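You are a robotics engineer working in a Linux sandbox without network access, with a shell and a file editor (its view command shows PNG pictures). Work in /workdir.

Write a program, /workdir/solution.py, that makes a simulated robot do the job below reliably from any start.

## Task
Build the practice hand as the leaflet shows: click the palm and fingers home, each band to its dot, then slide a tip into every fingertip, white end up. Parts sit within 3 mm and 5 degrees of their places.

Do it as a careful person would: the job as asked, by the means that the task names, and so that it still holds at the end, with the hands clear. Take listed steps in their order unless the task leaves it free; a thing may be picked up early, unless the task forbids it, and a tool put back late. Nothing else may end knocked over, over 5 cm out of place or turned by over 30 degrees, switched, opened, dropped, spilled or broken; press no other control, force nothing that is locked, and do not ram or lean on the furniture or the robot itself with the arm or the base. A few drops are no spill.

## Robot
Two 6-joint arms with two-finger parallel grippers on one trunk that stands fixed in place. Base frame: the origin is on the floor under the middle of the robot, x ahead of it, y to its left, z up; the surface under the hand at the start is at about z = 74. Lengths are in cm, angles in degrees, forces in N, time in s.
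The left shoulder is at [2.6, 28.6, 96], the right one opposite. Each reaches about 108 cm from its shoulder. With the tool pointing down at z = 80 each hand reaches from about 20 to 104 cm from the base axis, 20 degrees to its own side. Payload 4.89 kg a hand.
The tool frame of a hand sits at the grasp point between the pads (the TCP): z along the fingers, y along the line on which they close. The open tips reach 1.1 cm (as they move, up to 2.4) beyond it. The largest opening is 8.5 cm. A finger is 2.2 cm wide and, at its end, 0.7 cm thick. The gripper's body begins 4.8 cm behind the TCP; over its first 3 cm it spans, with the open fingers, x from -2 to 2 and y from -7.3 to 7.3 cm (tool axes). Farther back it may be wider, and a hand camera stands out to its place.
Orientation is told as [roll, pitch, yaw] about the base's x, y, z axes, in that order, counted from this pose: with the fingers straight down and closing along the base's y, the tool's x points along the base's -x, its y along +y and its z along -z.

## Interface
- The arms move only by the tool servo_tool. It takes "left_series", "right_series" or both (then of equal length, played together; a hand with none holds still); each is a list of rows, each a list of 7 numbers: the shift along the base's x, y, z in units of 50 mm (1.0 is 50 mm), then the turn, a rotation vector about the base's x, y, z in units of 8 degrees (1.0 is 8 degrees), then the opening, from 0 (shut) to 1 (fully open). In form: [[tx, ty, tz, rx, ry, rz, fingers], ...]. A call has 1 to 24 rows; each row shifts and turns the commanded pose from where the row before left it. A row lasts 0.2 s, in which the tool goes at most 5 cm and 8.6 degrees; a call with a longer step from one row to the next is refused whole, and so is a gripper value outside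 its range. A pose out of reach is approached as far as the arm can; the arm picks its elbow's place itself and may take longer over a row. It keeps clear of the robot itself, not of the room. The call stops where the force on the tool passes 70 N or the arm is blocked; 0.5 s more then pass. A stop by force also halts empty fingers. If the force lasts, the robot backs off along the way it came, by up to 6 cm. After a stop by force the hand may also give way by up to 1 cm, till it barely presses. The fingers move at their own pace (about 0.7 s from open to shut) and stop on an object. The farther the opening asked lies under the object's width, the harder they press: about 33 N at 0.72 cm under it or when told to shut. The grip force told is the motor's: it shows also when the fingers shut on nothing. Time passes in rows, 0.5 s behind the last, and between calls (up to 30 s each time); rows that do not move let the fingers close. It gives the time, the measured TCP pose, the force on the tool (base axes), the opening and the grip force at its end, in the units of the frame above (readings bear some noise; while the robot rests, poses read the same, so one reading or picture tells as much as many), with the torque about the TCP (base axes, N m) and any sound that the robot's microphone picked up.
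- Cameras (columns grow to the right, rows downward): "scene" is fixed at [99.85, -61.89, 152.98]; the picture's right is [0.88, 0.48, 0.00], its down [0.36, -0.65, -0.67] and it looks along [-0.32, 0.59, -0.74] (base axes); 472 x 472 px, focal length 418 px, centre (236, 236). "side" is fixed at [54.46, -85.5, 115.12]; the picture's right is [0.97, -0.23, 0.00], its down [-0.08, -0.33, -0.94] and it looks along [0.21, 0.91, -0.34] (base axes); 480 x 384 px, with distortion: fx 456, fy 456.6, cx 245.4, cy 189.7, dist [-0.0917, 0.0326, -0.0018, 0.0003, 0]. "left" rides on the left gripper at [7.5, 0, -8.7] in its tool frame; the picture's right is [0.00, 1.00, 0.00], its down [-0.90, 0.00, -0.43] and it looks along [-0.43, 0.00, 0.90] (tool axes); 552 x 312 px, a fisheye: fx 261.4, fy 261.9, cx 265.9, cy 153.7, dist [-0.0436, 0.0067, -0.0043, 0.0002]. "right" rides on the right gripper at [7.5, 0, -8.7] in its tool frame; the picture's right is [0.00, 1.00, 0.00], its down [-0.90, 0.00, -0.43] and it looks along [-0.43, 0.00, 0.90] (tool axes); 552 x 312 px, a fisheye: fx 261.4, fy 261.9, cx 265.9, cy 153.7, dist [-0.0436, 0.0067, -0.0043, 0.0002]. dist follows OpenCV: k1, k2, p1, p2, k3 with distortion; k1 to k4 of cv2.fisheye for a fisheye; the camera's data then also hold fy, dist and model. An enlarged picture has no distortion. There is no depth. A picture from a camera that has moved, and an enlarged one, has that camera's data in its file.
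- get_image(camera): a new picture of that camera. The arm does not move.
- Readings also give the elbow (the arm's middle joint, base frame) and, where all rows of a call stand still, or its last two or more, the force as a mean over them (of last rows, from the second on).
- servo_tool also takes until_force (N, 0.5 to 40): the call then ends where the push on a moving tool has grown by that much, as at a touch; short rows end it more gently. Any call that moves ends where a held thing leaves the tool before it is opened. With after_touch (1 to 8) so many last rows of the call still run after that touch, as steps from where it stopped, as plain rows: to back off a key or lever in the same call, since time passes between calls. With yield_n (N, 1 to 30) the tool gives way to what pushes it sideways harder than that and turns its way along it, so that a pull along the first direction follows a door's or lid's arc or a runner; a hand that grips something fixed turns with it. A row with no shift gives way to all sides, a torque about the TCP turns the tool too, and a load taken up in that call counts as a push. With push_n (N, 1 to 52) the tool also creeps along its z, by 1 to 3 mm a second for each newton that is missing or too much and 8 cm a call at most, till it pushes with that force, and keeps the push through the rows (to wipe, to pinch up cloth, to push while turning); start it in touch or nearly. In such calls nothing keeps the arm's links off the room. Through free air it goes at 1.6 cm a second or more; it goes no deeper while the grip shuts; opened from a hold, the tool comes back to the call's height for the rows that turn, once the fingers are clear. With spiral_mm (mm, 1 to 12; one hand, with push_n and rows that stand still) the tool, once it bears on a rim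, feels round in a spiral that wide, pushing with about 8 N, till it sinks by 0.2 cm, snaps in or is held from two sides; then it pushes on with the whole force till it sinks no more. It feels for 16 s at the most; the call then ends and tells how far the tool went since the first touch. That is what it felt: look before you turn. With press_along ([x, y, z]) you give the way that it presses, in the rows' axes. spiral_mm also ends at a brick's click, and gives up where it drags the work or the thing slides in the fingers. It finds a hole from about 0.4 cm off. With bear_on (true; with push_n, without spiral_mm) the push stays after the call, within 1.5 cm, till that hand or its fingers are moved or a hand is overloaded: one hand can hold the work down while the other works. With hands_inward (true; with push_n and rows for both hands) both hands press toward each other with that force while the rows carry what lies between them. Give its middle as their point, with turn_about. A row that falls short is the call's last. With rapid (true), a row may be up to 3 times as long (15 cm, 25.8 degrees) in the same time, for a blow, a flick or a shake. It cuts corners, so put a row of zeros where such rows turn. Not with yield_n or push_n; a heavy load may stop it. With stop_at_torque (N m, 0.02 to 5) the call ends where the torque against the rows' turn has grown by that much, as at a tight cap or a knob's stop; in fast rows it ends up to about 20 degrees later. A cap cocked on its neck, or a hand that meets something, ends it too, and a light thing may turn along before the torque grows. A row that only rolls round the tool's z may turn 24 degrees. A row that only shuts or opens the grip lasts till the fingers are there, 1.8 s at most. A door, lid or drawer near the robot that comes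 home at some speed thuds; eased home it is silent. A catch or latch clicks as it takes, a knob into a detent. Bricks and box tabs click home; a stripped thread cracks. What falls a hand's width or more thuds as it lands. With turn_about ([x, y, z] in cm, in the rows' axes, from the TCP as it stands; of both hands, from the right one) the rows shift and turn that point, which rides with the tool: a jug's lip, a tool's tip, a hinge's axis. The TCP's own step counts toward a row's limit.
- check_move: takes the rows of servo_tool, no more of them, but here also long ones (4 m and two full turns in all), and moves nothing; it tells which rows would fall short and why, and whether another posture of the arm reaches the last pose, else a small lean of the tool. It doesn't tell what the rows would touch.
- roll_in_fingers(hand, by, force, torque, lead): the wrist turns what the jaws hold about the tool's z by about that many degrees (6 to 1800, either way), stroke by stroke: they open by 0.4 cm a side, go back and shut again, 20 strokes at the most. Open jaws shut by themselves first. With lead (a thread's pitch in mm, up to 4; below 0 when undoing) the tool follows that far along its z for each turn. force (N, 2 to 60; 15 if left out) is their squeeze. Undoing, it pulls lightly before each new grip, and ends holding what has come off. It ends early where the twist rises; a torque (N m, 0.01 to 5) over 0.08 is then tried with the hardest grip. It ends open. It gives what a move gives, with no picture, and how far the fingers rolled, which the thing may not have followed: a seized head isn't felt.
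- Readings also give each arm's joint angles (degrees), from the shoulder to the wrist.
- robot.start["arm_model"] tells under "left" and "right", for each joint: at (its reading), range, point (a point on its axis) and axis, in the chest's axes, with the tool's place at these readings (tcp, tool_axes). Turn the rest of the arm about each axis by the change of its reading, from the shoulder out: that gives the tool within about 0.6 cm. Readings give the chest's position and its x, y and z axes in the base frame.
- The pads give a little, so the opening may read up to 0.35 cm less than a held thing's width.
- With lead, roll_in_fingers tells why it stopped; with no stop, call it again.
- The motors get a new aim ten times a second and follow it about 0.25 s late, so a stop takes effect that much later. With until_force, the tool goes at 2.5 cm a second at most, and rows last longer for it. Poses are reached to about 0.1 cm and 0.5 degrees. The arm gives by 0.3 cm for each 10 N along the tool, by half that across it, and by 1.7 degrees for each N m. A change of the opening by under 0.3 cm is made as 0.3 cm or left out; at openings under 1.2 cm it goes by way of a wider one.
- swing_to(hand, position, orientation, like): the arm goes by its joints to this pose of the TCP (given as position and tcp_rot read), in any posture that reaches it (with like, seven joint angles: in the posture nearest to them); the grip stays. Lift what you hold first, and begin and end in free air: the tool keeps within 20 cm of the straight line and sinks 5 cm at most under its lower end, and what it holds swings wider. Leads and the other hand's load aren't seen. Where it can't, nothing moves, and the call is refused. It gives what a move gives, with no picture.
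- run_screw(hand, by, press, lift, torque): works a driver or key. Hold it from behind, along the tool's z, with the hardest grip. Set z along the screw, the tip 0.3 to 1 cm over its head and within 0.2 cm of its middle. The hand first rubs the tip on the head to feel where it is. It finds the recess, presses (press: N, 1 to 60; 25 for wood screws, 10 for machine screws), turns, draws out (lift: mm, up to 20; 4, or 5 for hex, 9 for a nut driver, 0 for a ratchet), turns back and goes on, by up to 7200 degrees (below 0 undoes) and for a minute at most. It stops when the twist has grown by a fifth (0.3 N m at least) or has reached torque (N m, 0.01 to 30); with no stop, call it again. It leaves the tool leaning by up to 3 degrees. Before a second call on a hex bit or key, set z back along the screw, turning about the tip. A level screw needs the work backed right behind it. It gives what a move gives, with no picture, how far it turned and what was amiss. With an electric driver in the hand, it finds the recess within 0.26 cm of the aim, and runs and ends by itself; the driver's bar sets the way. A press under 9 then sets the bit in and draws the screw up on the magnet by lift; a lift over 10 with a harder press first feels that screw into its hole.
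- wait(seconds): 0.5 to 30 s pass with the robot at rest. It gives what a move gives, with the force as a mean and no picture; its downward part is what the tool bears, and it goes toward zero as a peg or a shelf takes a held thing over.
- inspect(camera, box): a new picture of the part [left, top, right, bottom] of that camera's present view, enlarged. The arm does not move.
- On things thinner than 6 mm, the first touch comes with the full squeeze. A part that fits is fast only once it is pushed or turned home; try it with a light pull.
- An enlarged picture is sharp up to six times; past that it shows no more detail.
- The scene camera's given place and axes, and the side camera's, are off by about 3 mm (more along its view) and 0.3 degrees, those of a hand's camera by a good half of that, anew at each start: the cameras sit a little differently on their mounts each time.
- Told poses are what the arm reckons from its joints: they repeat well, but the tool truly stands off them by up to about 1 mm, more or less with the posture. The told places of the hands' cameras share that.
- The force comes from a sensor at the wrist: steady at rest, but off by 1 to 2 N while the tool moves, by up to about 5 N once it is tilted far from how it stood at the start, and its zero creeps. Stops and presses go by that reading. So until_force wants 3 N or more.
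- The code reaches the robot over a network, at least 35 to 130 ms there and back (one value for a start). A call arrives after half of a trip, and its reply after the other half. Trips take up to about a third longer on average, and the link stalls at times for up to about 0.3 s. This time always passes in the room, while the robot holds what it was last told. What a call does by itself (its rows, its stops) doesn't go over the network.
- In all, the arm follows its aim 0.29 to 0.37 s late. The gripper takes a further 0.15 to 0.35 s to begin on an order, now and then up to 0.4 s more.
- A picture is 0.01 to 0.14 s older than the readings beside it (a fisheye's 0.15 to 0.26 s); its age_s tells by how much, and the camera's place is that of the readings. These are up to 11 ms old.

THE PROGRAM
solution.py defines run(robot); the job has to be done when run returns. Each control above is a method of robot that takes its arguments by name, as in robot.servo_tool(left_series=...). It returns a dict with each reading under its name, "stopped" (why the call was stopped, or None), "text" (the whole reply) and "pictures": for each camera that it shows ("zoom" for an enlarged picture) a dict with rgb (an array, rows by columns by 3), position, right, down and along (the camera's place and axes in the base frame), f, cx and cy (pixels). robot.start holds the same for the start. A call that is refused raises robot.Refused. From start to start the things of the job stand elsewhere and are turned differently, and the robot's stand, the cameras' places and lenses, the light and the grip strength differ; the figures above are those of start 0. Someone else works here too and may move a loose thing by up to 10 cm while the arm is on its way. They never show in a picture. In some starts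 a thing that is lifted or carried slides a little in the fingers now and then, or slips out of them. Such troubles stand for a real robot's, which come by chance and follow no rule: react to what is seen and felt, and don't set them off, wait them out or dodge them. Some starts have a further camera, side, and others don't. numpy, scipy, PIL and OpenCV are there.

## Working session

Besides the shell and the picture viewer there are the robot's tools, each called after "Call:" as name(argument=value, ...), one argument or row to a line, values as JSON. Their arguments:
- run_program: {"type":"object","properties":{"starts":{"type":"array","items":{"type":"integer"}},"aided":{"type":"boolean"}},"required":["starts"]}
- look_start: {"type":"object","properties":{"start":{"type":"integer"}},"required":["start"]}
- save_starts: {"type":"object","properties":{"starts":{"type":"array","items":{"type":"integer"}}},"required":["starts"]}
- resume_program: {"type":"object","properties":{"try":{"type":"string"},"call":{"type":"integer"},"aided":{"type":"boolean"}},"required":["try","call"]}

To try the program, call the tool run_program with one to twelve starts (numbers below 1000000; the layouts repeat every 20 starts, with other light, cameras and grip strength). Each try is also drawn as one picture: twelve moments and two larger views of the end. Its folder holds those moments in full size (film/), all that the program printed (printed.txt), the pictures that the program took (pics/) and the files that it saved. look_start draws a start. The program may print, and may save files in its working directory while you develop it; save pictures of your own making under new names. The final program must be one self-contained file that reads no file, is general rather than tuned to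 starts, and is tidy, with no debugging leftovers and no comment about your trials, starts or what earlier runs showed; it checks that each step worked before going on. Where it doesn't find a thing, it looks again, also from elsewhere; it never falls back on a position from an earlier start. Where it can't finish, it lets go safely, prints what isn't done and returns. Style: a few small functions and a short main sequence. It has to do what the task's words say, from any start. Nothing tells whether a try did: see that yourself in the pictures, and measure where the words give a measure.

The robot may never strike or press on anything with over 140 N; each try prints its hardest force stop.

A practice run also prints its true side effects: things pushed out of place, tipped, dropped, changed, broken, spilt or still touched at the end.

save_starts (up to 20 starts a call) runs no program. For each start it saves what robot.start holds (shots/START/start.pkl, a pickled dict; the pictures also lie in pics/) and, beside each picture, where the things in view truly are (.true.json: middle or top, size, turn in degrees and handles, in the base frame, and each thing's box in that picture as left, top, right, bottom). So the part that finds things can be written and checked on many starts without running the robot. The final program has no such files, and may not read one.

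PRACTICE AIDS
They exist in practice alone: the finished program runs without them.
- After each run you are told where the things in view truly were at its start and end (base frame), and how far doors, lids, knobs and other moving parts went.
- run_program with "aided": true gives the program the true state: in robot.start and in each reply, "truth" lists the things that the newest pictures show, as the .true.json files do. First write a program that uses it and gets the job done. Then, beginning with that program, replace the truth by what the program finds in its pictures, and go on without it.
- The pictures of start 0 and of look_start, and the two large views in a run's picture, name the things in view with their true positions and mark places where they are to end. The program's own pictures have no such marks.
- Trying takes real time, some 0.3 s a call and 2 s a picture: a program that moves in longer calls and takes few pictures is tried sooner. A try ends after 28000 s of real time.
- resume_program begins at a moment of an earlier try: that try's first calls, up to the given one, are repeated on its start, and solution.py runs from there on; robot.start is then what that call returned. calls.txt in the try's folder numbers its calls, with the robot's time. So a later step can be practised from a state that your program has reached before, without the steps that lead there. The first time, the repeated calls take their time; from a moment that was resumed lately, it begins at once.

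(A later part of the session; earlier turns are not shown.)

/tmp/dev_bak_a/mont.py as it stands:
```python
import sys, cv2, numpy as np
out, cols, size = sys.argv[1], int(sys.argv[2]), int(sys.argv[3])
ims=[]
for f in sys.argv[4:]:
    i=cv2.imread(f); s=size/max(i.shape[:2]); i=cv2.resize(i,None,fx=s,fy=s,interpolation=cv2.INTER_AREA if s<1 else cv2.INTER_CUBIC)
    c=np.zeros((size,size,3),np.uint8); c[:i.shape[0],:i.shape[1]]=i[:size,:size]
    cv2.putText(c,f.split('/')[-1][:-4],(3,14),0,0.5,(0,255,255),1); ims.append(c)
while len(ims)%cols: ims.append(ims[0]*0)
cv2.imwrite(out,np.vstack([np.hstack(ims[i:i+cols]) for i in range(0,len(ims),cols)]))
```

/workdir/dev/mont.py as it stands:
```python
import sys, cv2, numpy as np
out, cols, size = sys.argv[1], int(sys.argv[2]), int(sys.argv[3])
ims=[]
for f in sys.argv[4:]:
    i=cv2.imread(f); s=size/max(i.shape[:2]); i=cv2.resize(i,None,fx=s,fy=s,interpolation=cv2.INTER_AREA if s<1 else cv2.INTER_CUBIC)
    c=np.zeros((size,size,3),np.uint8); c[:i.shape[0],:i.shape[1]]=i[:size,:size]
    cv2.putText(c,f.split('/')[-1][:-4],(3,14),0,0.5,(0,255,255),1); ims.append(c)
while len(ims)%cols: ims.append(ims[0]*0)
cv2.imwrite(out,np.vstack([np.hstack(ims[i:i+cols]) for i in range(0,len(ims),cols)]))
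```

```bash
cd /workdir/dev && cat p0_geom.py p1_shape.py p2_view.py
```

```text
import collections
import copy
import functools
import itertools

import cv2
import numpy as np
from scipy.spatial import KDTree
from scipy.spatial.transform import Rotation

# ---------------------------------------------------------------- poses (4 x 4, cm)

X, Y, Z = np.eye(3)


def unit(v):
    v = np.asarray(v, float)
    return v / np.maximum(np.linalg.norm(v, axis=-1, keepdims=True), 1e-12)


def pose(rotation, position):
    T = np.eye(4)
    T[:3, :3], T[:3, 3] = rotation, position
    return T


def shift(*v):
    return pose(np.eye(3), np.ravel(v))


def turn(axis, degrees):
    return pose(Rotation.from_rotvec(unit(axis) * np.radians(degrees)).as_matrix(), 0)


def inverse(T):
    return pose(T[:3, :3].T, -T[:3, :3].T @ T[:3, 3])


def apply(T, points):
    return np.asarray(points, float) @ T[:3, :3].T + T[:3, 3]


def gap(A, B):
    """The shift and the turn (a rotation vector in degrees) that lead from pose A to pose B."""
    return B[:3, 3] - A[:3, 3], Rotation.from_matrix(B[:3, :3] @ A[:3, :3].T).as_rotvec(degrees=True)


def nudge(T, step, spin):
    """Pose T shifted, and turned about its own origin, in base axes."""
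    return pose(Rotation.from_rotvec(spin, degrees=True).as_matrix() @ T[:3, :3], T[:3, 3] + step)


def size(v):
    return float(np.linalg.norm(v))


def heading(v):
    return float(np.degrees(np.arctan2(v[1], v[0])))


def angle(a, b):
    return float(np.degrees(np.arccos(np.clip(unit(a) @ unit(b), -1, 1))))


def best_of(scored, count):
    """The items with the highest scores, from pairs (score, item)."""
    return [item for _, item in sorted(scored, key=lambda pair: -pair[0])[:count]]


DOWN = turn(Y, 180)


# ---------------------------------------------------------------- shapes


def oval(rx, ry, z, x=0.0, y=0.0, power=2.0, corners=32):
    a = np.arange(corners) * 2 * np.pi / corners
    c, s = np.cos(a), np.sin(a)
    return np.c_[x + rx * np.sign(c) * abs(c) ** (2 / power), y + ry * np.sign(s) * abs(s) ** (2 / power),
                 np.full(corners, z)]


def slab(rx, ry, z, corner, x=0.0, y=0.0):
    """A rectangle with round corners."""
    quarter = np.repeat(np.arange(4), 4)
    a = np.radians(90 * quarter + np.tile([0, 30, 60, 90], 4))
    hub = np.array([[1, 1], [-1, 1], [-1, -1], [1, -1]])[quarter] * [rx - corner, ry - corner]
    return np.c_[hub + corner * np.c_[np.cos(a), np.sin(a)] + [x, y], np.full(16, z)]


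def key(outline, z, grow=0.0, x=0.0, y=0.0):
    """The trapezoid of a keyed peg or socket; its wide side faces the front (-x)."""
    front, back, depth = outline
    slope = (front - back) / 2 / depth
    wide = front / 2 + grow * (np.hypot(1, slope) + slope)
    narrow = back / 2 + grow * (np.hypot(1, slope) - slope)
    d = depth / 2 + grow
    return np.array([[-d, wide, z], [-d, -wide, z], [d, -narrow, z], [d, narrow, z]]) + [x, y, 0]


def scatter(triangles, count):
    """Points spread evenly over triangles, with the normals there."""
    a, b, c = triangles.transpose(1, 0, 2)
    normals = np.cross(b - a, c - a)
    area = np.cumsum(np.linalg.norm(normals, axis=1))
    steps = np.arange(count) + 0.5
    k = np.searchsorted(area, steps / count * area[-1])
    u, v = np.sqrt(steps * 0.7549 % 1)[:, None], (steps * 0.5698 % 1)[:, None]
    return a[k] + u * (b - a)[k] + u * v * (c - b)[k], unit(normals[k])


class Shape:
    """Solids, each a colour and a stack of rings, and marks on them, each a closed line and the way it faces."""

    def __init__(self, solids, marks=()):
        edges, self.faces = [], {}
        for colour, rings in solids:
            rings = np.array(rings, float)
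            ends = [np.broadcast_to(r.mean(0), r.shape)[None] for r in (rings[0], rings[-1])]
            a = np.concatenate([ends[0], rings, ends[1]])
            b = np.roll(a, -1, 1)
            normals = unit(np.cross(b[1:] - a[:-1], a[1:] - b[:-1]))
            around = np.stack([a[1:-1], b[1:-1], normals[:-1], normals[1:]], 2)
            along = np.stack([a[1:-2], a[2:-1], normals[1:-1], np.roll(normals, 1, 1)[1:-1]], 2)
            edges += [around.reshape(-1, 4, 3), along.reshape(-1, 4, 3)]
            faces = np.r_[np.stack([a[:-1], b[:-1], b[1:]], 2)[1:], np.stack([a[:-1], b[1:], a[1:]], 2)[:-1]]
            self.faces[colour] = np.r_[self.faces.get(colour, np.zeros((0, 3, 3))), faces.reshape(-1, 3, 3)]
        count = sum(map(len, edges))
        for line, facing in marks:
            facing = np.broadcast_to(unit(facing), line.shape)
            edges.append(np.stack([line, np.roll(line, -1, 0), facing, facing], 1))
        self.edges, self.triangles = np.concatenate(edges), np.concatenate(list(self.faces.values()))
        self.marked = np.arange(len(self.edges)) >= count
        self.sharp = self.marked | ((self.edges[:, 2] * self.edges[:, 3]).sum(1) < 0.8)
        self.corners, self.colours = self.edges[:, 0], [colour for colour in self.faces if colour != "white"]
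        self.middle = (self.corners.min(0) + self.corners.max(0)) / 2
        self.radius = np.linalg.norm(self.corners - self.middle, axis=1).max()

    def skin(self):
        """Points all over the surface and along the sharp edges."""
        a, b, c = self.triangles.transpose(1, 0, 2)
        area = np.linalg.norm(np.cross(b - a, c - a), axis=1).sum() / 2
        lines = [np.linspace(p, q, int(size(q - p) / 0.25) + 1, endpoint=False) for p, q in self.edges[self.sharp & ~self.marked, :2]]
        return np.concatenate([scatter(self.triangles, int(area * 6))[0], *lines])

    def probes(self):
        """For each colour, open points of the surface that show it, with their normals."""
        found = {}
        for colour, faces in self.faces.items():
            points, normals = scatter(faces, 90)
            bare = [not self.hides(p + 20 * n, p[None], 0.03)[0] for p, n in zip(points, normals)]
            found[colour] = points[bare], normals[bare]
        return found

    def heart(self):
        """The middle of the part that has the most telling colour."""
        return self.probes[self.colours[-1]][0].mean(0)

    def squashed(self, centre, axis, factor):
        """This shape as a grip leaves it: narrower along an axis."""
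        def squash(points):
            return points - (1 - factor) * ((points - centre) @ axis)[..., None] * axis

        shape = copy.copy(self)
        shape.edges = np.concatenate([squash(self.edges[:, :2]), self.edges[:, 2:]], 1)
        shape.triangles = squash(self.triangles)
        shape.probes = {colour: (squash(points), normals) for colour, (points, normals) in self.probes.items()}
        return shape

    def hides(self, eye, points, slack):
        """Which of the points lie behind this shape by more than their slack, seen from the eye."""
        a, b, c = (self.triangles - eye).transpose(1, 0, 2)
        normal = np.cross(b - a, c - a)
        front = (normal * a).sum(1) < -1e-9
        a, b, c, normal = a[front], b[front], c[front], normal[front]
        rays = unit(points - eye)
        inside = (rays @ np.cross(a, b).T <= 0) & (rays @ np.cross(b, c).T <= 0) & (rays @ np.cross(c, a).T <= 0)
        i, j = np.nonzero(inside)
        depth = (normal[j] * a[j]).sum(1) / np.minimum((normal[j] * rays[i]).sum(1), -1e-12)
        behind = depth < (np.linalg.norm(points - eye, axis=1) - slack)[i]
        return np.isin(np.arange(len(points)), i[behind])


# ---------------------------------------------------------------- pictures

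COLOURS = {  # hue from, to; saturation from, to; brightness from, to
    "skin": (15, 30, 0.2, 0.85, 0.12, 2), "wood": (31, 52, 0.15, 0.66, 0.15, 2), "gold": (33, 52, 0.6, 1, 0.15, 2),
    "pink": (-20, 15, 0.18, 0.65, 0.2, 2), "white": (-30, 330, 0, 0.22, 0.3, 2), "mat": (100, 190, 0.13, 0.7, 0.2, 2),
    "red": (-15, 10, 0.62, 1, 0.12, 2), "yellow": (42, 66, 0.6, 1, 0.2, 2), "green": (85, 140, 0.45, 1, 0.08, 2),
    "blue": (205, 245, 0.45, 1, 0.1, 2), "purple": (258, 305, 0.4, 1, 0.1, 2),
}


def camera_pose(picture):
    axes = np.array([picture["right"], picture["down"], picture["along"]]).T
    return pose(Rotation.from_matrix(axes).as_matrix(), picture["position"])


def fisheye_pixels(lens, points):
    """Where points, given in the camera's frame, show in its plain picture."""
    off = np.maximum(np.hypot(points[:, 0], points[:, 1]), 1e-9)
    t = np.arctan2(off, points[:, 2])
    bent = t * (1 + sum(k * t ** (2 * i + 2) for i, k in enumerate(lens["dist"])))
    return points[:, :2] * (bent / off)[:, None] * [lens["f"], lens["fy"]] + [lens["cx"], lens["cy"]]


def colour_cast(rgb):
    """The tint of the grey that fills most of a picture beside the green mat."""
    pixels = rgb[::4, ::4].reshape(-1, 3).astype(float)
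    tint = np.log(pixels[(pixels.min(1) > 50) & (pixels.max(1) < 250)])
    tint -= tint.mean(1, keepdims=True)
    cast = np.zeros(3)
    for limit in (0.25, 0.12, 0.06, 0.04):
        near = (np.ptp(tint - cast, axis=1) < limit) & (tint[:, 1] < 0.06)
        if near.sum() > 200:
            cast = np.median(tint[near], 0)
    return np.exp(cast)


class View:
    """An enlarged picture with the pose of its camera."""

    def __init__(self, picture, camera, cast):
        self.pose = camera
        self.focal, self.centre = picture["f"], np.array([picture["cx"], picture["cy"]]) - 0.5
        self.image = cv2.GaussianBlur(picture["rgb"].astype(np.float32), (0, 0), 0.8)
        self.cast, self.masks = cast, {}
        self.open = np.pad(np.ones(np.array(self.image.shape[:2]) - 10, np.uint8), 5)

    def without(self, bodies):
        """This view with what some convex bodies, each given by its corners, cover left out."""
        view = copy.copy(self)
        view.open = self.open.copy()
        for corners in bodies:
            if apply(inverse(self.pose), corners)[:, 2].min() > 0.5:
                cv2.fillConvexPoly(view.open, cv2.convexHull(self.project(corners).astype(np.int32)), 0)
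        return view

    def project(self, points):
        q = apply(inverse(self.pose), points)
        return q[..., :2] / np.maximum(q[..., 2:], 1e-3) * self.focal + self.centre

    def cells(self, points):
        u, v = np.moveaxis(np.clip(self.project(points) + 0.5, 0, np.array(self.open.shape[::-1]) - 1).astype(int), -1, 0)
        return v, u

    def shows(self, points):
        return self.open[self.cells(points)] > 0

    def mask(self, *colours):
        """How far each pixel has one of these colours, from 0 to 1."""
        if colours == ("gloss",):  # it looks anything from black to white, but never like the mat
            return 1 - self.mask("mat")
        if colours not in self.masks:
            hue, saturation, brightness = cv2.split(cv2.cvtColor(self.image / np.float32(255 * self.cast), cv2.COLOR_RGB2HSV))
            hue = (hue + 30) % 360 - 30 - 3.5 * (self.image[..., 0] > 250)
            inside = [(h0 <= hue) & (hue <= h1) & (s0 <= saturation) & (saturation <= s1) & (b0 <= brightness) & (brightness <= b1)
                      for h0, h1, s0, s1, b0, b1 in map(COLOURS.get, colours)]
            self.masks[colours] = cv2.GaussianBlur(np.any(inside, 0).astype(np.float32), (0, 0), 1.0)
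        return self.masks[colours]

    def read(self, colour, points):
        """The mask of a colour at these points; nan where the picture does not show them."""
        cells = self.cells(points)
        return np.where(self.open[cells] > 0, self.mask(colour)[cells], np.nan)

    def nearness(self, colour, points):
        """How near to a colour the points show: 1 on it, 0 from a centimetre off."""
        pixels = cv2.distanceTransform(np.uint8(self.mask(colour) * self.open < 0.4), cv2.DIST_L2, 3)[self.cells(points)]
        return np.maximum(1 - pixels / self.focal * np.linalg.norm(points - self.pose[:3, 3], axis=1), 0) * self.shows(points)


def visible(points, camera, others):
    """Which of the points no other thing (shape, pose) hides from a camera."""
    seen = np.ones(len(points), bool)
    for shape, T in others:
        seen[seen] = ~shape.hides(apply(inverse(T), camera[:3, 3]), apply(inverse(T), points[seen]), 0.05)
    return seen


def colour_shares(shape, T, views, others=(), shifts=np.zeros((1, 3)), white=False):
    """For each colour of a shape at pose T, and each of several shifts: the share of it that shows that colour."""
    shares = []
    for colour in shape.faces if white else shape.colours:
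        points, normals = apply(T, shape.probes[colour][0]), shape.probes[colour][1] @ T[:3, :3].T
        hits = count = np.zeros(len(shifts))
        for view in views:
            facing = points[normals @ unit(view.pose[:3, 3] - points.mean(0) - shifts.mean(0)) > 0.3]
            values = view.read(colour, facing[visible(facing, view.pose, others)] + shifts[:, None])
            hits, count = hits + np.nansum(values, 1), count + np.where(np.isnan(values), 0.2, 1).sum(1)
        shares.append((hits + 1) / (count + 2))
    return np.array(shares)


def colour_match(*arguments, **options):
    return np.exp(np.log(colour_shares(*arguments, **options)).mean(0))


def outline(shape, T, view, others, rim_only):
    """Points on the edges of a shape that a view should show, with the edges' directions in the picture."""
    eye, edges = apply(inverse(T), view.pose[:3, 3]), shape.edges
    one, two = (edges[:, 2:] * unit(eye - edges[:, :1])).sum(2).T
    edges, marked = (a[(one * two < 0) | (shape.sharp & (np.maximum(one, two) > 0.15) & (not rim_only))]
                     for a in (edges, shape.marked))
    line = np.diff(view.project(apply(T, edges[:, :2])), axis=1)[:, 0]
    length = np.minimum(np.linalg.norm(line, axis=1), 2000)
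    ends = np.cumsum(length)
    places = np.arange(2, ends[-1], max(5, ends[-1] / 500))
    k = np.searchsorted(ends, places)
    local = edges[k, 1] + ((ends[k] - places) / length[k])[:, None] * (edges[k, 0] - edges[k, 1])
    points = apply(T, local)
    seen = view.shows(points) & ~shape.hides(eye, local, np.where(marked[k], 0.25, 0.1))
    seen[seen] = visible(points[seen], view.pose, others)
    return points[seen], unit(line[k][seen])


def edge_match(shape, T, view, others, shifts):
    """For each of several shifts of a shape at pose T: how well its outline lies on edges in a view."""
    points, tangents = outline(shape, T, view, others, False)
    if not len(points):
        return np.zeros(len(shifts))
    across = tangents @ [[0, 1], [-1, 0]] * max(1.5, 0.07 * view.focal / size(points[0] - view.pose[:3, 3]))
    pixels = view.project(points + shifts[:, None])
    one, two = (cv2.remap(view.image, (pixels + side).astype(np.float32), None, cv2.INTER_LINEAR) for side in (across, -across))
    contrast = np.where(view.shows(points + shifts[:, None]), np.minimum(np.linalg.norm(one - two, axis=2) / 25, 1), 0.3)
    return (contrast.sum(1) + 6) / (len(points) + 20)


def nearest_edges(image, pixels, tangents, reach):
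    """How far the nearest strong edge lies across each tangent, in pixels, and how clear it is."""
    step = max(1.0, reach / 10)
    across = np.arange(-int(reach / step) - 2, int(reach / step) + 3) * step
    normals, profile = tangents @ [[0, 1], [-1, 0]], 0
    for along in (-2, 0, 2):
        grid = ((pixels + along * tangents)[:, None] + across[:, None] * normals[:, None]).astype(np.float32)
        profile = profile + np.atleast_3d(cv2.remap(image, grid, None, cv2.INTER_LINEAR, borderMode=cv2.BORDER_REPLICATE)) / 3
    slope = np.linalg.norm(profile[:, 2:] - profile[:, :-2], axis=2)
    before, here, after, across = slope[:, :-2], slope[:, 1:-1], slope[:, 2:], across[2:-2]
    clear = np.where((here >= before) & (here > after) & (here > 4), np.minimum(here / 25, 1), 0)
    best = np.arange(len(pixels)), (np.sqrt(clear) * np.exp(-1.5 * (across / reach) ** 2)).argmax(1)
    between = 0.5 * (before - after)[best] / np.minimum((before - 2 * here + after)[best], -1e-6)
    return normals, across[best[1]] + step * np.clip(between, -0.5, 0.5), clear[best]


def fit(shape, T, views, reaches, spread=(1.0, 10.0), others=(), by_colour=False, calibrate=False):
    """Move a shape from pose T until its edges lie on those in the views; gives the pose and the share that do.

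    reaches: how far to look for edges in each round (cm). spread: how far it may have to move and turn, in its own axes.
    by_colour: go by the outline of its colours. calibrate: also correct the camera's pose in all views alike.
    Each picture may also slide a little by itself, since the arm's readings are not exact.
    """
    mount = [0.12, 0.12, 0.35, 0.12, 0.12, 0.12] if calibrate else [1e-6] * 6
    sigma = np.r_[np.repeat(spread, 6 // len(spread)), mount, [0.025] * 2 * len(views)]
    moved, share = np.zeros(len(sigma)), 0.0
    for reach in reaches:
        rows = []
        for i, view in enumerate(views):
            points, tangents = outline(shape, T, view, others, by_colour)
            if len(points):
                q, own = apply(inverse(view.pose), points), slice(12 + 2 * i, 14 + 2 * i)
                scale = view.focal / q[:, 2].mean()
                pixels, span = view.project(points) + scale * moved[own], max(2.5, reach * scale)
                image = 40 * view.mask(*shape.colours) if by_colour else view.image
                normals, off, clear = nearest_edges(image, pixels, tangents, span)
                local = np.c_[normals * view.focal, -(normals * (pixels - view.centre)).sum(1)] / q[:, 2:]
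                pull, lever = local @ view.pose[:3, :3].T @ T[:3, :3], apply(inverse(T), points) - shape.middle
                J = np.zeros((len(q), len(sigma)))
                J[:, :12] = np.c_[pull, np.radians(np.cross(lever, pull)), -local, -np.radians(np.cross(q, local))]
                J[:, own] = scale * normals
                rows.append((J * 4 / span, off * 4 / span, clear))
        if not rows:
            return T, 0.0
        (J, off, clear), change = map(np.concatenate, zip(*rows)), np.zeros(len(sigma))
        for _ in range(8):
            weight = clear / (1 + (off - J @ change) ** 2) / 6
            change = np.linalg.solve(J.T @ (J * weight[:, None]) + np.diag(sigma ** -2), J.T @ (weight * off) - moved / sigma ** 2)
        moved += change
        T = T @ nudge(shift(shape.middle), change[:3], change[3:6]) @ shift(-shape.middle)
        for view in views if calibrate else ():
            view.pose = view.pose @ nudge(np.eye(4), change[6:9], change[9:12])
        share = float(np.sum(np.sqrt(clear) / (1 + ((off - J @ change) / 2) ** 4)) / max(len(off), 30))
    return T, share
```

```bash
cd /workdir/dev && cat p2c_find.py p2b_parts.py dbg.py e4.py lib.py
```

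```text
COARSE, FINE = (1.0, 0.7, 0.5, 0.35), (0.25, 0.18, 0.12, 0.08, 0.05)


def resting(shape, tilt, level):
    """The pose of a shape, tilted so, that rests at a level with its heart over the origin."""
    return shift(*-apply(tilt, shape.heart)[:2], level - apply(tilt, shape.corners)[:, 2].min()) @ tilt


def guesses(shape, rests, views, area, count, yaws=range(0, 360, 12), step=0.5, rise=0.0):
    """The poses, from a grid over an area (x from, to, y from, to), at which the views show a shape's colours best."""
    grid = np.mgrid[area[0]:area[1]:step, area[2]:area[3]:step, 0:rise + 0.1:0.8].reshape(3, -1).T
    found = []
    for rest in rests:
        votes = sum(view.nearness(shape.colours[-1], grid + apply(rest, shape.heart)) for view in views)
        shifts = grid[votes > (0.7 if rise else 0.45) * max(votes.max(), 1)]
        for yaw in yaws if len(shifts) else ():
            scores = colour_match(shape, turn(Z, yaw) @ rest, views, shifts=shifts, white=True)
            found.append((scores.max(), shift(shifts[scores.argmax()]) @ turn(Z, yaw) @ rest))
    chosen = []
    for T in best_of(found, len(found)):
        if len(chosen) < count and all(size(gap(T, other)[0]) > 4 or size(gap(T, other)[1]) > 25 for other in chosen):
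            chosen.append(T)
    return chosen


# ---------------------------------------------------------------- the kit (cm; z up as built, the front faces -x)

POST_KEY, PEG_KEY = (2.81, 1.68, 1.8), (1.1, 0.66, 0.9)
SOCKETS = {"thumb": (0, 5.8, 5.2), "index": (0, 3.3, 9.8), "middle": (0, 1.1, 9.8),
           "ring": (0, -1.1, 9.8), "little": (0, -3.3, 9.8)}
FINGERS = {"thumb": ("red", 5.8, 1.02), "index": ("yellow", 7.4, 0.9), "middle": ("green", 8.2, 0.9),
           "ring": ("blue", 7.6, 0.875), "little": ("purple", 6.0, 0.85)}  # band, length, radius
RUBBER = ("palm", *FINGERS)
NAIL_BED, BED_LENGTH, SLOT_WIDTH, SLOT_DEPTH = -0.175, 1.5, 0.245, 0.8
TIP_ORDER = ["thumb", "little", "index", "ring", "middle"]  # the lowest first, so that no tip stands in the way


def stand_shape():
    disc = [oval(r, r, z, corners=48) for r, z in [(6.2, 0), (6.2, 1.3), (5.9, 1.6)]]
    post = [key(POST_KEY, 1.6), key(POST_KEY, 6.0), key(POST_KEY, 6.2, -0.2)]
    arrow = np.array([[-5.5, 0, 1.62], [-3.8, -0.9, 1.62], [-3.8, 0.9, 1.62]])
    return Shape([("gloss", disc), ("white", post)], [(arrow, Z)])


def cuff_shape():
    rings = [oval(2.3 - cut, 3.0 - cut, z) for cut, z in [(0.15, 0), (0, 0.15), (0, 2.05), (0.15, 2.2)]]
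    lead_in = [(key(POST_KEY, 0, 0.185), -Z), (key(POST_KEY, 0.15, 0.035), -Z)]
    return Shape([("gold", rings)], [(key(POST_KEY, 2.2, 0.085), Z), *lead_in])


def finger_shape(band, length, radius):
    def ring(z, part, flat):
        edge = np.arccos(max(-1, NAIL_BED / (part * radius)))
        a = np.r_[np.linspace(-edge, edge, 15), np.linspace(edge, 2 * np.pi - edge, 11)[1:-1]]
        points = np.c_[part * radius * np.cos(a), part * radius * np.sin(a), np.full(len(a), z)]
        return np.maximum(points, [NAIL_BED if flat else -9, -9, -9])

    step = length - BED_LENGTH
    shaft = [(0.57, 1.017), (0.245 * length, 0.963), (0.39 * length, 1.033), (0.51 * length, 0.958), (0.6 * length, 0.978),
             (step, 0.966)]
    end = [(step + 0.002, 0.966), (length - 0.86, 0.92), (length - 0.53, 0.845), (length - 0.23, 0.68), (length - 0.03, 0.33)]
    body = [ring(*r, False) for r in shaft] + [ring(*r, True) for r in end]
    collar = [oval(radius + 0.02, radius + 0.02, z, corners=24) for z in (0, 0.57)]
    peg = [key(PEG_KEY, -1.4, -0.12), key(PEG_KEY, -1.28), key(PEG_KEY, 0)]
    slot = key((1.15, 1.15, SLOT_WIDTH), step, x=NAIL_BED - SLOT_WIDTH / 2)
    shape = Shape([("skin", body), (band, collar), ("white", peg)], [(slot, Z)])
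    shape.faces[band] = shape.faces[band][np.ptp(shape.faces[band][..., 2], axis=1) > 0]  # the collar's ends do not have its colour
    return shape


def palm_shape():
    body = [oval(rx, ry, z, power=power) for z, rx, ry, power in [
        (0, 1.9, 2.6, 2.2), (1.2, 1.9, 2.65, 2.2), (2.6, 1.85, 3.0, 2.3), (4.2, 1.75, 3.8, 2.6), (6.2, 1.6, 4.25, 3.0),
        (8.2, 1.45, 4.5, 3.6), (9.6, 1.28, 4.56, 4.5), (9.8, 1.1, 4.36, 4.6)]]
    lobe = [oval(rx, ry, z, y=y, corners=24) for z, rx, ry, y in [
        (1.2, 0.9, 0.65, 2.13), (2.4, 1.47, 1.67, 2.93), (3.65, 1.45, 1.95, 4.22), (4.64, 1.35, 1.68, 5.34), (5.2, 1.15, 1.15, 5.8)]]
    marks = [(key(PEG_KEY, z - sunk, 0.143 - sunk, x, y), Z) for x, y, z in SOCKETS.values() for sunk in (0, 0.12)]
    return Shape([("skin", body), ("skin", lobe)], marks + [(key(POST_KEY, 0, 0.235), -Z)])


def tip_shape():
    def rings(*sizes):
        return [oval(0.085 * ry / 0.55, ry, z, power=3.0, corners=16) for z, ry in sizes]

    return Shape([("pink", rings((0, 0.37), (0.2, 0.55), (2.8, 0.55))),
                  ("white", rings((2.8, 0.55), (3.54, 0.55), (3.89, 0.455), (4, 0.27)))])


def board_shape(depth, rack, extras=()):
    """A parts board with its rack (x, half depth, height) and whatever else stands on it."""
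    x, half, height = rack
    solids = [[slab(depth / 2, 13, z, 0.8) for z in (0, 0.8)], [slab(half, 12.2, z, 0.3, x) for z in (0.8, height)], *extras]
    return Shape([("wood", rings) for rings in solids])


SHAPES = {"stand": stand_shape(), "cuff": cuff_shape(), "palm": palm_shape(), "tip": tip_shape(),
          "left board": board_shape(19.95, (-5.48, 1.6, 2.37), [[key((2.7, 1.62, 1.73), z, g, 5, -4) for z, g in [(0.8, 0), (2.4, 0), (2.6, -0.2)]]]),
          "right board": board_shape(10.95, (0, 1.2, 2.17)), **{name: finger_shape(*sizes) for name, sizes in FINGERS.items()}}


def shape_of(name):
    return SHAPES["tip" if name.startswith("tip") else name]


# ================================================================ development hooks
import pickle, time as _time, traceback
np.set_printoptions(precision=2, suppress=True, linewidth=170)
def rpy(T): return Rotation.from_matrix(T[:3,:3]).as_euler('xyz',degrees=True)
def draw(items, v, name, others=()):
    im = v.image[..., ::-1].clip(0,255).astype(np.uint8).copy(); im[v.open==0]=im[v.open==0]//2+60
    for shape,T in items:
        for p in v.project(outline(shape, T, v, others, False)[0]): cv2.circle(im, tuple(np.round(p * 16).astype(int)), 9, (255, 255, 0), -1, cv2.LINE_AA, 4)
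    cv2.imwrite(name+'.jpg',im)
TN={'palm':'practice palm','cuff':'gold wrist cuff','thumb':'practice thumb','stand':'hand stand'}
import sys
CNT=[0]; B=[]
_init=Bench.__init__
def init(self,robot): _init(self,robot); B.append(self)
Bench.__init__=init
_recognise=recognise; _play=Arm.play; _note=Arm.note
def tag(): return '/'.join(f.name for f in traceback.extract_stack() if f.name in('pick','take','check_hold','hand_over','measure','insert','click_home','check_built','recover','put_down','follow_stand','push','examine','survey','verify','seat','press','creep','find_stand','sideways','settle','shove'))
def recognise(shape,starts,views,others=(),*a,**k):
    T,m=_recognise(shape,starts,views,others,*a,**k); t=tag()
    if T is not None and not('survey' in t or 'find_stand' in t or 'calibrate' in t):
        CNT[0]+=1; d=gap(starts[0]@shift(shape.middle),T@shift(shape.middle))
        print(f'[{CNT[0]}] {t} merit {m:.2f} moved {d[0]} {d[1]}',[a.opening for a in (B[0].left,B[0].right) if a.holds])
        if 'examine' not in t:
            nm={id(v.corners):k for k,v in SHAPES.items()}
            pickle.dump(dict(tag=t,name=nm[id(shape.corners)],squash=(shape.edges,shape.triangles),starts=starts,T=T,merit=m,others=[(nm[id(a.corners)],b) for a,b in others],tools={a.side:(a.tool,a.opening) for a in (B[0].left,B[0].right)},views=[dict(v.__dict__,masks={},image=v.image.round().astype(np.uint8)) for v in views]),open(f'v{CNT[0]:03d}.pkl','wb'))
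            for i,v in enumerate(views): draw([(shape,T)],v,f'v{CNT[0]:03d}_{i}',others)
    return T,m
def play(self,rows,**o):
    before=self.tool; r=_play(self,rows,**o)
    if o or r or (not np.any(np.array(rows)[:,:6]) and self.grip==0):
        x=self.reply['text']; extra=' | '.join(l for l in x.split('\n') if not l.startswith(('left_','right_','chest','time','left joints','right joints')))
        print(f"  t{self.reply['time']:.0f} {tag()} {self.side} {len(rows)} {o} went {gap(before,self.tool)[0]} at {self.tool[:3,3]} F {self.force} open {self.opening} {self.reply[self.side+'_gripper_force']} {extra[:200].replace('the force on the tool changed by as much as was asked; the commanded pose now lies on the row','FORCE')}")
    return r
Arm.play=play

def _tinit(self,*a):
    Exception.__init__(self,*a); b=B[0] if B else None
    if b: pickle.dump(dict(depth=b.depth,places=b.places,built=b.built,arms={x.side:{k:v for k,v in x.__dict__.items() if k not in('robot','lens','reply','set_grip')} for x in (b.left,b.right)}),open(f'state{CNT[0]:03d}.pkl','wb'))
Trouble.__init__=_tinit
_install=install; _run=run
def install(b,n): print('=====',n); return _install(b,n)
class Quiet:
    def __init__(s): s.f=open('log.txt','w')
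    def write(s,x): s.f.write(x); s.f.flush()
    def flush(s): pass
def run(robot):
    out=sys.stdout; sys.stdout=Quiet()
    try: _run(robot)
    except Exception: traceback.print_exc(file=sys.stdout)
    sys.stdout=out; L=open('log.txt').read().split('\n')
    print(' | '.join(l[:110] for l in L if l and not l.startswith(('[',' ','=')))[:900], '| built',len(B[0].built))
"""everything in final form, for offline work"""
for f in ('p0_geom','p1_shape','p2_view','p2c_find','p2b_parts','p3_arm','p4_bench','p5_look','p6_grip','p7_build'): exec(open(f'/workdir/dev/{f}.py').read())
import pickle,time
from util import *
np.set_printoptions(precision=3, suppress=True, linewidth=160)
def draw(items, v, scale=1.0, label=''):
    im = cv2.resize(v.image[..., ::-1].clip(0,255).astype(np.uint8),None,fx=scale,fy=scale,interpolation=cv2.INTER_CUBIC if scale>1 else cv2.INTER_AREA)
    for shape,T in items:
        for p in v.project(outline(shape, T, v, (), False)[0]): cv2.circle(im, tuple(np.round(((p+.5)*scale-.5) * 16).astype(int)), 9, (255, 255, 0), -1, cv2.LINE_AA, 4)
    cv2.putText(im,label,(3,14),0,0.5,(0,255,255),1)
    return im
def rpy(T): return Rotation.from_matrix(T[:3,:3]).as_euler('xyz',degrees=True)
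def views6(s,names,side='L'):
    e,cast,_=pickle.load(open('/workdir/dev/cal6.pkl','rb'))[s][side]; d=data(s)[0]
    return [View(d[n],camera_pose(d[n])@e,cast) for n in names if n in d]
S9=[4,13,14,15,16,17,18,19]
def toview(d):
    v=View.__new__(View); v.__dict__.update(d); v.image=v.image.astype(np.float32); v.masks={}; return v
def load9(s):
    L,P=pickle.load(open(f'/workdir/runs/009_start{s}/views.pkl','rb')); return [[toview(d) for d in vs] for vs in L],P
class FakeRobot:
    def __init__(s,n): s.start=start(n)
def rec(run,n):
    d=pickle.load(open(f'/workdir/runs/{run}/v{n:03d}.pkl','rb')); d['views']=[toview(v) for v in d['views']]; d['others']=[(SHAPES[a],b) for a,b in d['others']]; return d
def state(run,n):
    d=pickle.load(open(f'/workdir/runs/{run}/state{n:03d}.pkl','rb')); b=Bench(FakeRobot(0)); b.places,b.built=d['places'],d['built']
    for a in (b.left,b.right): a.__dict__.update(d['arms'][a.side])
    return b
def topview(b,name,extra=(),span=14,px=500):
    """top view round a part: obstacles coloured by height"""
    c=apply(b.places[name],shape_of(name).middle); im=np.full((px,px,3),255,np.uint8); k=px/2/span
    def uv(p): return np.c_[px/2-(p[:,1]-c[1])*k,px/2-(p[:,0]-c[0])*k].round().astype(int)
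    P=b.obstacles(but=[name]); P=P[np.argsort(P[:,2])]
    for p,z in zip(uv(P),P[:,2]): g=int(max(0,225-(z-74)*35)); cv2.circle(im,tuple(p),2,(g,g,g),-1)
    for p in uv(apply(b.places[name],shape_of(name).skin)): cv2.circle(im,tuple(p),1,(0,0,255),-1)
    for pts,col in extra:
        for p in uv(pts): cv2.circle(im,tuple(p),1,col,-1)
    return im
def picviews(run,idx,arm):
    import glob,json
    fs=sorted(glob.glob(f'/workdir/runs/{run}/pics/*_zoom.png'),key=lambda f:int(f.split('/')[-1].split('_')[0])); out=[]
    for i in idx:
        p=json.load(open(fs[i][:-3]+'json')); p['rgb']=cv2.imread(fs[i])[...,::-1]; out.append(View(p,shift(arm.bias)@camera_pose(p)@arm.lens_error,arm.cast))
    return out
def idviews(run,ids,arm):
    import json
    out=[]
    for i in ids:
        f=f'/workdir/runs/{run}/pics/{i:03d}_zoom.'; p=json.load(open(f+'json')); p['rgb']=cv2.imread(f+'png')[...,::-1]; out.append(View(p,shift(arm.bias)@camera_pose(p)@arm.lens_error,arm.cast))
    return out
```

```bash
cd /workdir && ls runs | tail -30; awk '/===== little/,/===== tip/' runs/035_start122/log.txt | cut -c1-220 | head -90
```

```text
029_start82
030_start82
031_start82
032_start100
032_start101
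032_start104
032_start107
032_start111
032_start113
032_start115
032_start119
033_start87
034_start122
034_start123
034_start125
034_start126
034_start128
034_start130
035_start122
035_start143
035_start145
035_start146
035_start148
035_start149
035_start150
035_start152
035_start154
035_start156
035_start157
035_start158
===== little
[130] pick/examine merit 0.32 moved [ 0.01 -0.2   0.05] [0.24 2.21 0.47] []
[131] pick/examine merit 0.16 moved [ 0.   -0.24 -0.01] [0.48 2.83 0.18] []
[132] pick/examine merit 0.01 moved [ 0.22 -0.07  0.02] [ 1.59 -0.84 -0.12] []
[133] pick/examine merit 0.23 moved [-0.08 -0.14  1.52] [114.79 -17.5   31.66] []
[134] pick/examine merit 0.74 moved [0.25 0.52 0.35] [-11.96  20.59  59.26] []
[135] pick/take/sideways merit 0.67 moved [-0.    0.   -0.05] [ 0. -0.  0.] []
  t889 pick/take/creep left 12 {'until_force': 5} went [-0.01  0.01 -3.5 ] at [50.39 38.75 81.51] F [ 0.  -0.1  0.2] open 3.08 0.1 
  t891 pick/take left 2 {} went [ 0.   -0.01  0.03] at [50.39 38.74 81.54] F [-0.5 -0.5  1. ] open 1.12 38.0 
[136] pick/check_hold/sideways merit 0.53 moved [ 0.04 -0.04  0.04] [ 0. -0. -0.] [1.12]
[137] insert/measure/sideways merit 0.72 moved [-0.01 -0.02  0.09] [-0. -0.  0.] [1.12]
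[138] insert/measure/sideways merit 0.84 moved [-0.01  0.03  0.08] [-0. -0.  0.] [1.12]
[139] insert/measure/settle merit 0.69 moved [-0.1  0.  -0. ] [ 0.59 -0.52 -6.5 ] [1.12]
[140] insert/measure/settle merit 0.69 moved [-0.1  0.  -0. ] [ 0.59 -0.52 -6.5 ] [1.12]
  t922 insert/creep left 21 {'until_force': 4} went [ 6.07  0.02 -0.66] at [58.43  5.34 94.73] F [-0.2 -0.1 -0.4] open 1.64 38.2 
[141] insert/measure/sideways merit 0.68 moved [ 0.03  0.01 -0.  ] [-0.  0.  0.] [1.64]
[142] insert/measure/sideways merit 0.72 moved [-0.01  0.02  0.07] [-0. -0.  0.] [1.64]
[143] insert/measure/settle merit 0.70 moved [-0.04  0.05 -0.01] [-1.16  0.28 -9.49] [1.64]
[144] insert/measure/settle merit 0.70 moved [-0.04  0.1  -0.03] [-4.16  0.2  -9.43] [1.64]
  t937 insert left 61 {'until_force': 4} went [ 0.    0.02 -0.68] at [58.43  5.36 94.06] F [-0.3  0.6  1.1] open 1.64 37.8 stopped in row 6 (left hand): FORCE's line, as far along as the tool got
  t940 insert/push left 8 {'push_n': 10, 'press_along': [0, 0, -1]} went [-0.01  0.01 -0.05] at [58.42  5.37 94.01] F [-1.7  1.7 11.3] open 1.64 37.9 
  t942 insert left 1 {} went [0.01 0.   0.01] at [58.43  5.29 94.36] F [-0.2  0.  -0.6] open 1.64 37.8 
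[145] insert/measure/sideways merit 0.68 moved [ 0.02 -0.01  0.01] [-0.  0.  0.] [1.64]
[146] insert/measure/sideways merit 0.71 moved [-0.01  0.02  0.07] [-0. -0.  0.] [1.64]
[147] insert/measure/settle merit 0.67 moved [ 0.03  0.   -0.03] [0.27 0.22 8.13] [1.64]
[148] insert/measure/settle merit 0.67 moved [0.02 0.05 0.07] [-2.55 -0.79  8.16] [1.64]
  t955 insert left 53 {'until_force': 4} went [-0.01  0.05 -0.24] at [58.42  5.34 94.12] F [-0.8 -0.5  0.1] open 1.64 37.4 stopped in row 22 (left hand): FORCE's line, as far along as the tool got
  t958 insert/push left 8 {'push_n': 10, 'press_along': [0, 0, -1]} went [-0.05  0.   -0.1 ] at [58.37  5.34 94.02] F [-4.9 -0.2 10.2] open 1.64 37.5 
  t960 insert left 1 {} went [-0.01 -0.01 -0.01] at [58.49  5.33 94.41] F [ 0.3  0.  -0.8] open 1.64 37.8 
[149] insert/measure/sideways merit 0.70 moved [ 0.03 -0.    0.04] [-0.  0.  0.] [1.64]
[150] insert/measure/sideways merit 0.71 moved [-0.    0.02  0.07] [-0. -0.  0.] [1.64]
[151] insert/measure/settle merit 0.70 moved [-0.01 -0.02  0.02] [ 0.1   0.01 -1.69] [1.64]
[152] insert/measure/settle merit 0.70 moved [-0.01 -0.02  0.02] [ 0.1   0.01 -1.69] [1.64]
  t966 insert left 22 {'until_force': 4} went [-0.18  0.06 -0.38] at [58.31  5.39 94.04] F [-0.3 -0.1  1. ] open 1.64 38.2 stopped in row 16 (left hand): FORCE's line, as far along as the tool got
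  t969 insert/push left 8 {'push_n': 10, 'press_along': [0, 0, -1]} went [-0.01 -0.03 -0.04] at [58.3   5.36 94.  ] F [-1.7  0.7  8.9] open 1.64 37.1 
  t971 insert left 1 {} went [0. 0. 0.] at [58.32  5.38 94.38] F [ 0.3 -0.2 -0.5] open 1.64 37.6 
little: it does not go in
[153] recover/follow_stand merit 0.74 moved [ 0.02  0.02 -0.  ] [ 0.   -0.    0.03] [1.64]
[154] insert/measure/sideways merit 0.70 moved [ 0.01 -0.02  0.08] [-0.  0.  0.] [1.64]
[155] insert/measure/sideways merit 0.86 moved [-0.01  0.02  0.11] [-0. -0.  0.] [1.64]
[156] insert/measure/settle merit 0.69 moved [ 0.02 -0.02 -0.01] [1.01 0.46 2.92] [1.64]
[157] insert/measure/settle merit 0.70 moved [ 0.02 -0.02 -0.01] [1.   0.46 3.17] [1.64]
  t1023 insert/creep left 21 {'until_force': 4} went [ 6.08  0.02 -0.65] at [58.41  5.36 94.74] F [0.6 0.  0. ] open 1.64 37.9 
[158] insert/measure/sideways merit 0.68 moved [0.01 0.01 0.  ] [-0.  0.  0.] [1.64]
[159] insert/measure/sideways merit 0.76 moved [0.   0.01 0.09] [-0. -0.  0.] [1.64]
[160] insert/measure/settle merit 0.68 moved [-0.02  0.03  0.04] [-0.83 -0.54 -1.43] [1.64]
[161] insert/measure/settle merit 0.70 moved [-0.02  0.03  0.04] [-0.88 -0.79 -9.19] [1.64]
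  t1038 insert left 60 {'until_force': 4} went [ 0.03  0.04 -0.68] at [58.44  5.39 94.07] F [0.  0.6 0.7] open 1.64 37.9 stopped in row 5 (left hand): FORCE's line, as far along as the tool got
  t1041 insert/push left 8 {'push_n': 10, 'press_along': [0, 0, -1]} went [ 0.    0.02 -0.04] at [58.44  5.41 94.03] F [-1.3  1.3  8.9] open 1.64 37.3 
  t1043 insert left 1 {} went [0.01 0.   0.01] at [58.42  5.41 94.35] F [ 0.8  0.  -0.1] open 1.64 38.0 
[162] insert/measure/sideways merit 0.69 moved [0.04 0.01 0.05] [-0.  0.  0.] [1.64]
[163] insert/measure/sideways merit 0.74 moved [0.01 0.01 0.09] [-0. -0.  0.] [1.64]
[164] insert/measure/settle merit 0.70 moved [-0.   -0.   -0.02] [ -0.67  -0.1  -12.  ] [1.64]
[165] insert/measure/settle merit 0.70 moved [-0.   -0.   -0.02] [ -0.67  -0.1  -12.  ] [1.64]
  t1061 insert left 73 {'until_force': 4} went [ 0.06  0.   -0.28] at [58.48  5.41 94.07] F [1.4 0.  1.1] open 1.64 37.4 stopped in row 18 (left hand): FORCE's line, as far along as the tool got
  t1063 insert/push left 8 {'push_n': 10, 'press_along': [0, 0, -1]} went [-0.03 -0.01 -0.06] at [58.45  5.4  94.01] F [1.5 1.5 8.9] open 1.64 37.2 
  t1066 insert left 1 {} went [0.02 0.01 0.  ] at [58.43  5.42 94.36] F [ 0.5  0.1 -0.3] open 1.64 38.0 
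[166] insert/measure/sideways merit 0.75 moved [-0.    0.05 -0.01] [-0. -0.  0.] [1.64]
[167] insert/measure/sideways merit 0.75 moved [0.03 0.02 0.08] [-0.  0.  0.] [1.64]
[168] insert/measure/settle merit 0.71 moved [ 0.01  0.01 -0.01] [ 0.61  0.13 -3.92] [1.64]
[169] insert/measure/settle merit 0.71 moved [ 0.01  0.01 -0.01] [ 0.61  0.13 -3.92] [1.64]
  t1074 insert left 30 {'until_force': 4} went [ 0.05  0.02 -0.3 ] at [58.48  5.44 94.06] F [ 0.8 -0.1  0.5] open 1.64 37.8 stopped in row 24 (left hand): FORCE's line, as far along as the tool got
  t1076 insert/push left 8 {'push_n': 10, 'press_along': [0, 0, -1]} went [-0.03  0.03 -0.05] at [58.45  5.47 94.01] F [1.4 1.4 8.6] open 1.64 37.8 
  t1078 insert left 1 {} went [-0.01 -0.02 -0.04] at [58.44  5.43 94.41] F [-0.2  0.3 -0.5] open 1.64 37.4 
little: it does not go in
[170] recover/follow_stand merit 0.75 moved [0.01 0.02 0.  ] [0.   0.   0.04] [1.64]
[171] insert/measure/sideways merit 0.66 moved [-0.02 -0.01  0.11] [-0.  0.  0.] [1.64]
[172] insert/measure/sideways merit 0.81 moved [-0.05 -0.06  0.09] [0. 0. 0.] [1.64]
[173] insert/measure/settle merit 0.79 moved [-0.01  0.01  0.01] [-0.07 -0.11 -8.43] [1.64]
[174] insert/measure/settle merit 0.79 moved [-0.01  0.01  0.01] [-0.07 -0.11 -8.43] [1.64]
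little: it has slid too far in the jaws
  t1143 recover/put_down/creep left 41 {'until_force': 4} went [-0.03  0.   -3.9 ] at [45.15  8.88 80.53] F [ 0.4 -0.2  1. ] open 1.64 37.7 stopped in row 22 (left hand): FORCE's line, as far along as the tool got
[175] recover/follow_stand merit 0.69 moved [0.05 0.   0.  ] [ 0.   -0.   -0.09] []
[176] pick/examine merit 0.89 moved [ 0.02 -0.13 -0.01] [  0.07   0.9  158.62] []
[177] pick/take/sideways merit 0.94 moved [-0.04  0.02 -0.05] [-0.  0.  0.] []
  t1197 pick/take/creep right 12 {'until_force': 5} went [ 0.03  0.03 -3.63] at [45.69  8.55 80.41] F [ 0.3  0.6 -0.5] open 3.24 0.0 
  t1199 pick/take right 2 {} went [0.   0.01 0.03] at [45.69  8.56 80.44] F [0.8 1.1 1. ] open 1.12 38.1 
[178] pick/check_hold/sideways merit 0.79 moved [-0.    0.1  -0.11] [-0.  0.  0.] [1.12]
[179] insert/measure/sideways merit 0.73 moved [-0.02 -0.02  0.08] [-0.  0.  0.] [1.12]
[180] insert/measure/sideways merit 0.76 moved [ 0.06 -0.02  0.07] [ 0.  0. -0.] [1.12]
[181] insert/measure/settle merit 0.90 moved [-0.03  0.01 -0.02] [0.56 0.4  0.15] [1.12]
[182] insert/measure/settle merit 0.89 moved [-0.03  0.   -0.02] [0.76 0.41 0.08] [1.12]
  t1218 insert/creep right 21 {'until_force': 4} went [ 6.08  0.02 -0.63] at [58.3   5.43 94.68] F [-0.5  0.5 -0.2] open 1.64 37.9 
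[183] insert/measure/sideways merit 0.63 moved [ 0.02 -0.01  0.04] [-0.  0.  0.] [1.64]
[184] insert/measure/sideways merit 0.83 moved [0.03 0.01 0.07] [-0.  0.  0.] [1.64]
[185] insert/measure/settle merit 0.92 moved [ 0.01 -0.    0.04] [-0.5   0.1  -0.09] [1.64]
[186] insert/measure/settle merit 0.92 moved [ 0.01 -0.    0.04] [-0.5   0.1  -0.09] [1.64]
  t1224 insert right 17 {'until_force': 4} went [ 0.02 -0.01 -0.85] at [58.31  5.42 93.84] F [-0.7  0.4  0.8] open 1.64 37.7 stopped in row 11 (right hand): FORCE's line, as far along as the tool got
  t1226 insert/push right 8 {'push_n': 10, 'press_along': [0, 0, -1]} went [ 0.   -0.01 -1.08] at [58.31  5.41 92.76] F [-2.6 -0.7  9.8] open 1.64 37.7 
  t1228 click_home/push right 8 {'push_n': 24, 'press_along': [0, 0, -1]} went [-0.05 -0.05 -0.09] at [58.26  5.36 92.67] F [-5.2 -3.5 24. ] open 1.64 38.2 heard: snap
```

```bash
cd /workdir/runs/035_start122 && ls | grep -v '^v[0-9]' | head -20; awk '$0 ~ /inspect/' calls.txt | head -200 | awk '{print}' | grep -n "" | sed -n '1,3p'; grep -n "" calls.txt | awk -F'[ :]+' '{print}' | sed -n '/ 8[5-8][0-9]\./p' | cut -c1-150 | head -40; cat /workdir/dev/ids.py
```

```text
calls.txt
film
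film.png
log.txt
pics
printed.txt
solution.py
state061.pkl
state152.pkl
state169.pkl
state174.pkl
state225.pkl
1:4 6.1 s inspect
2:7 9.3 s inspect
3:10 13.9 s inspect
404:404 850.9 s servo_tool
405:405 851.9 s wait
406:406 852.0 s inspect
407:407 852.0 s inspect
408:408 855.9 s servo_tool
409:409 861.6 s servo_tool
410:410 863.5 s servo_tool
411:411 864.6 s wait
412:412 864.6 s inspect
413:413 868.6 s servo_tool
414:414 869.7 s wait
415:415 869.7 s inspect
416:416 878.5 s servo_tool
417:417 883.7 s servo_tool
418:418 884.8 s wait
419:419 884.8 s inspect
420:420 886.2 s servo_tool
421:421 889.3 s servo_tool
import sys,glob,re
run,t0,t1=sys.argv[1],float(sys.argv[2]),float(sys.argv[3])
L=[l.split() for l in open(f'/workdir/runs/{run}/calls.txt') if 'inspect' in l]
fs=sorted(glob.glob(f'/workdir/runs/{run}/pics/*_zoom.png'),key=lambda f:int(f.split('/')[-1].split('_')[0]))
print(' '.join(f for f,l in zip(fs,L[len(L)-len(fs):]) if t0<=float(l[1])<=t1))
```

```bash
cd /workdir/dev && python ids.py 035_start122 860 886; python mont.py /workdir/v/a.jpg 3 500 $(python ids.py 035_start122 860 886)
```

```text
/workdir/runs/035_start122/pics/459_zoom.png /workdir/runs/035_start122/pics/463_zoom.png /workdir/runs/035_start122/pics/467_zoom.png
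```

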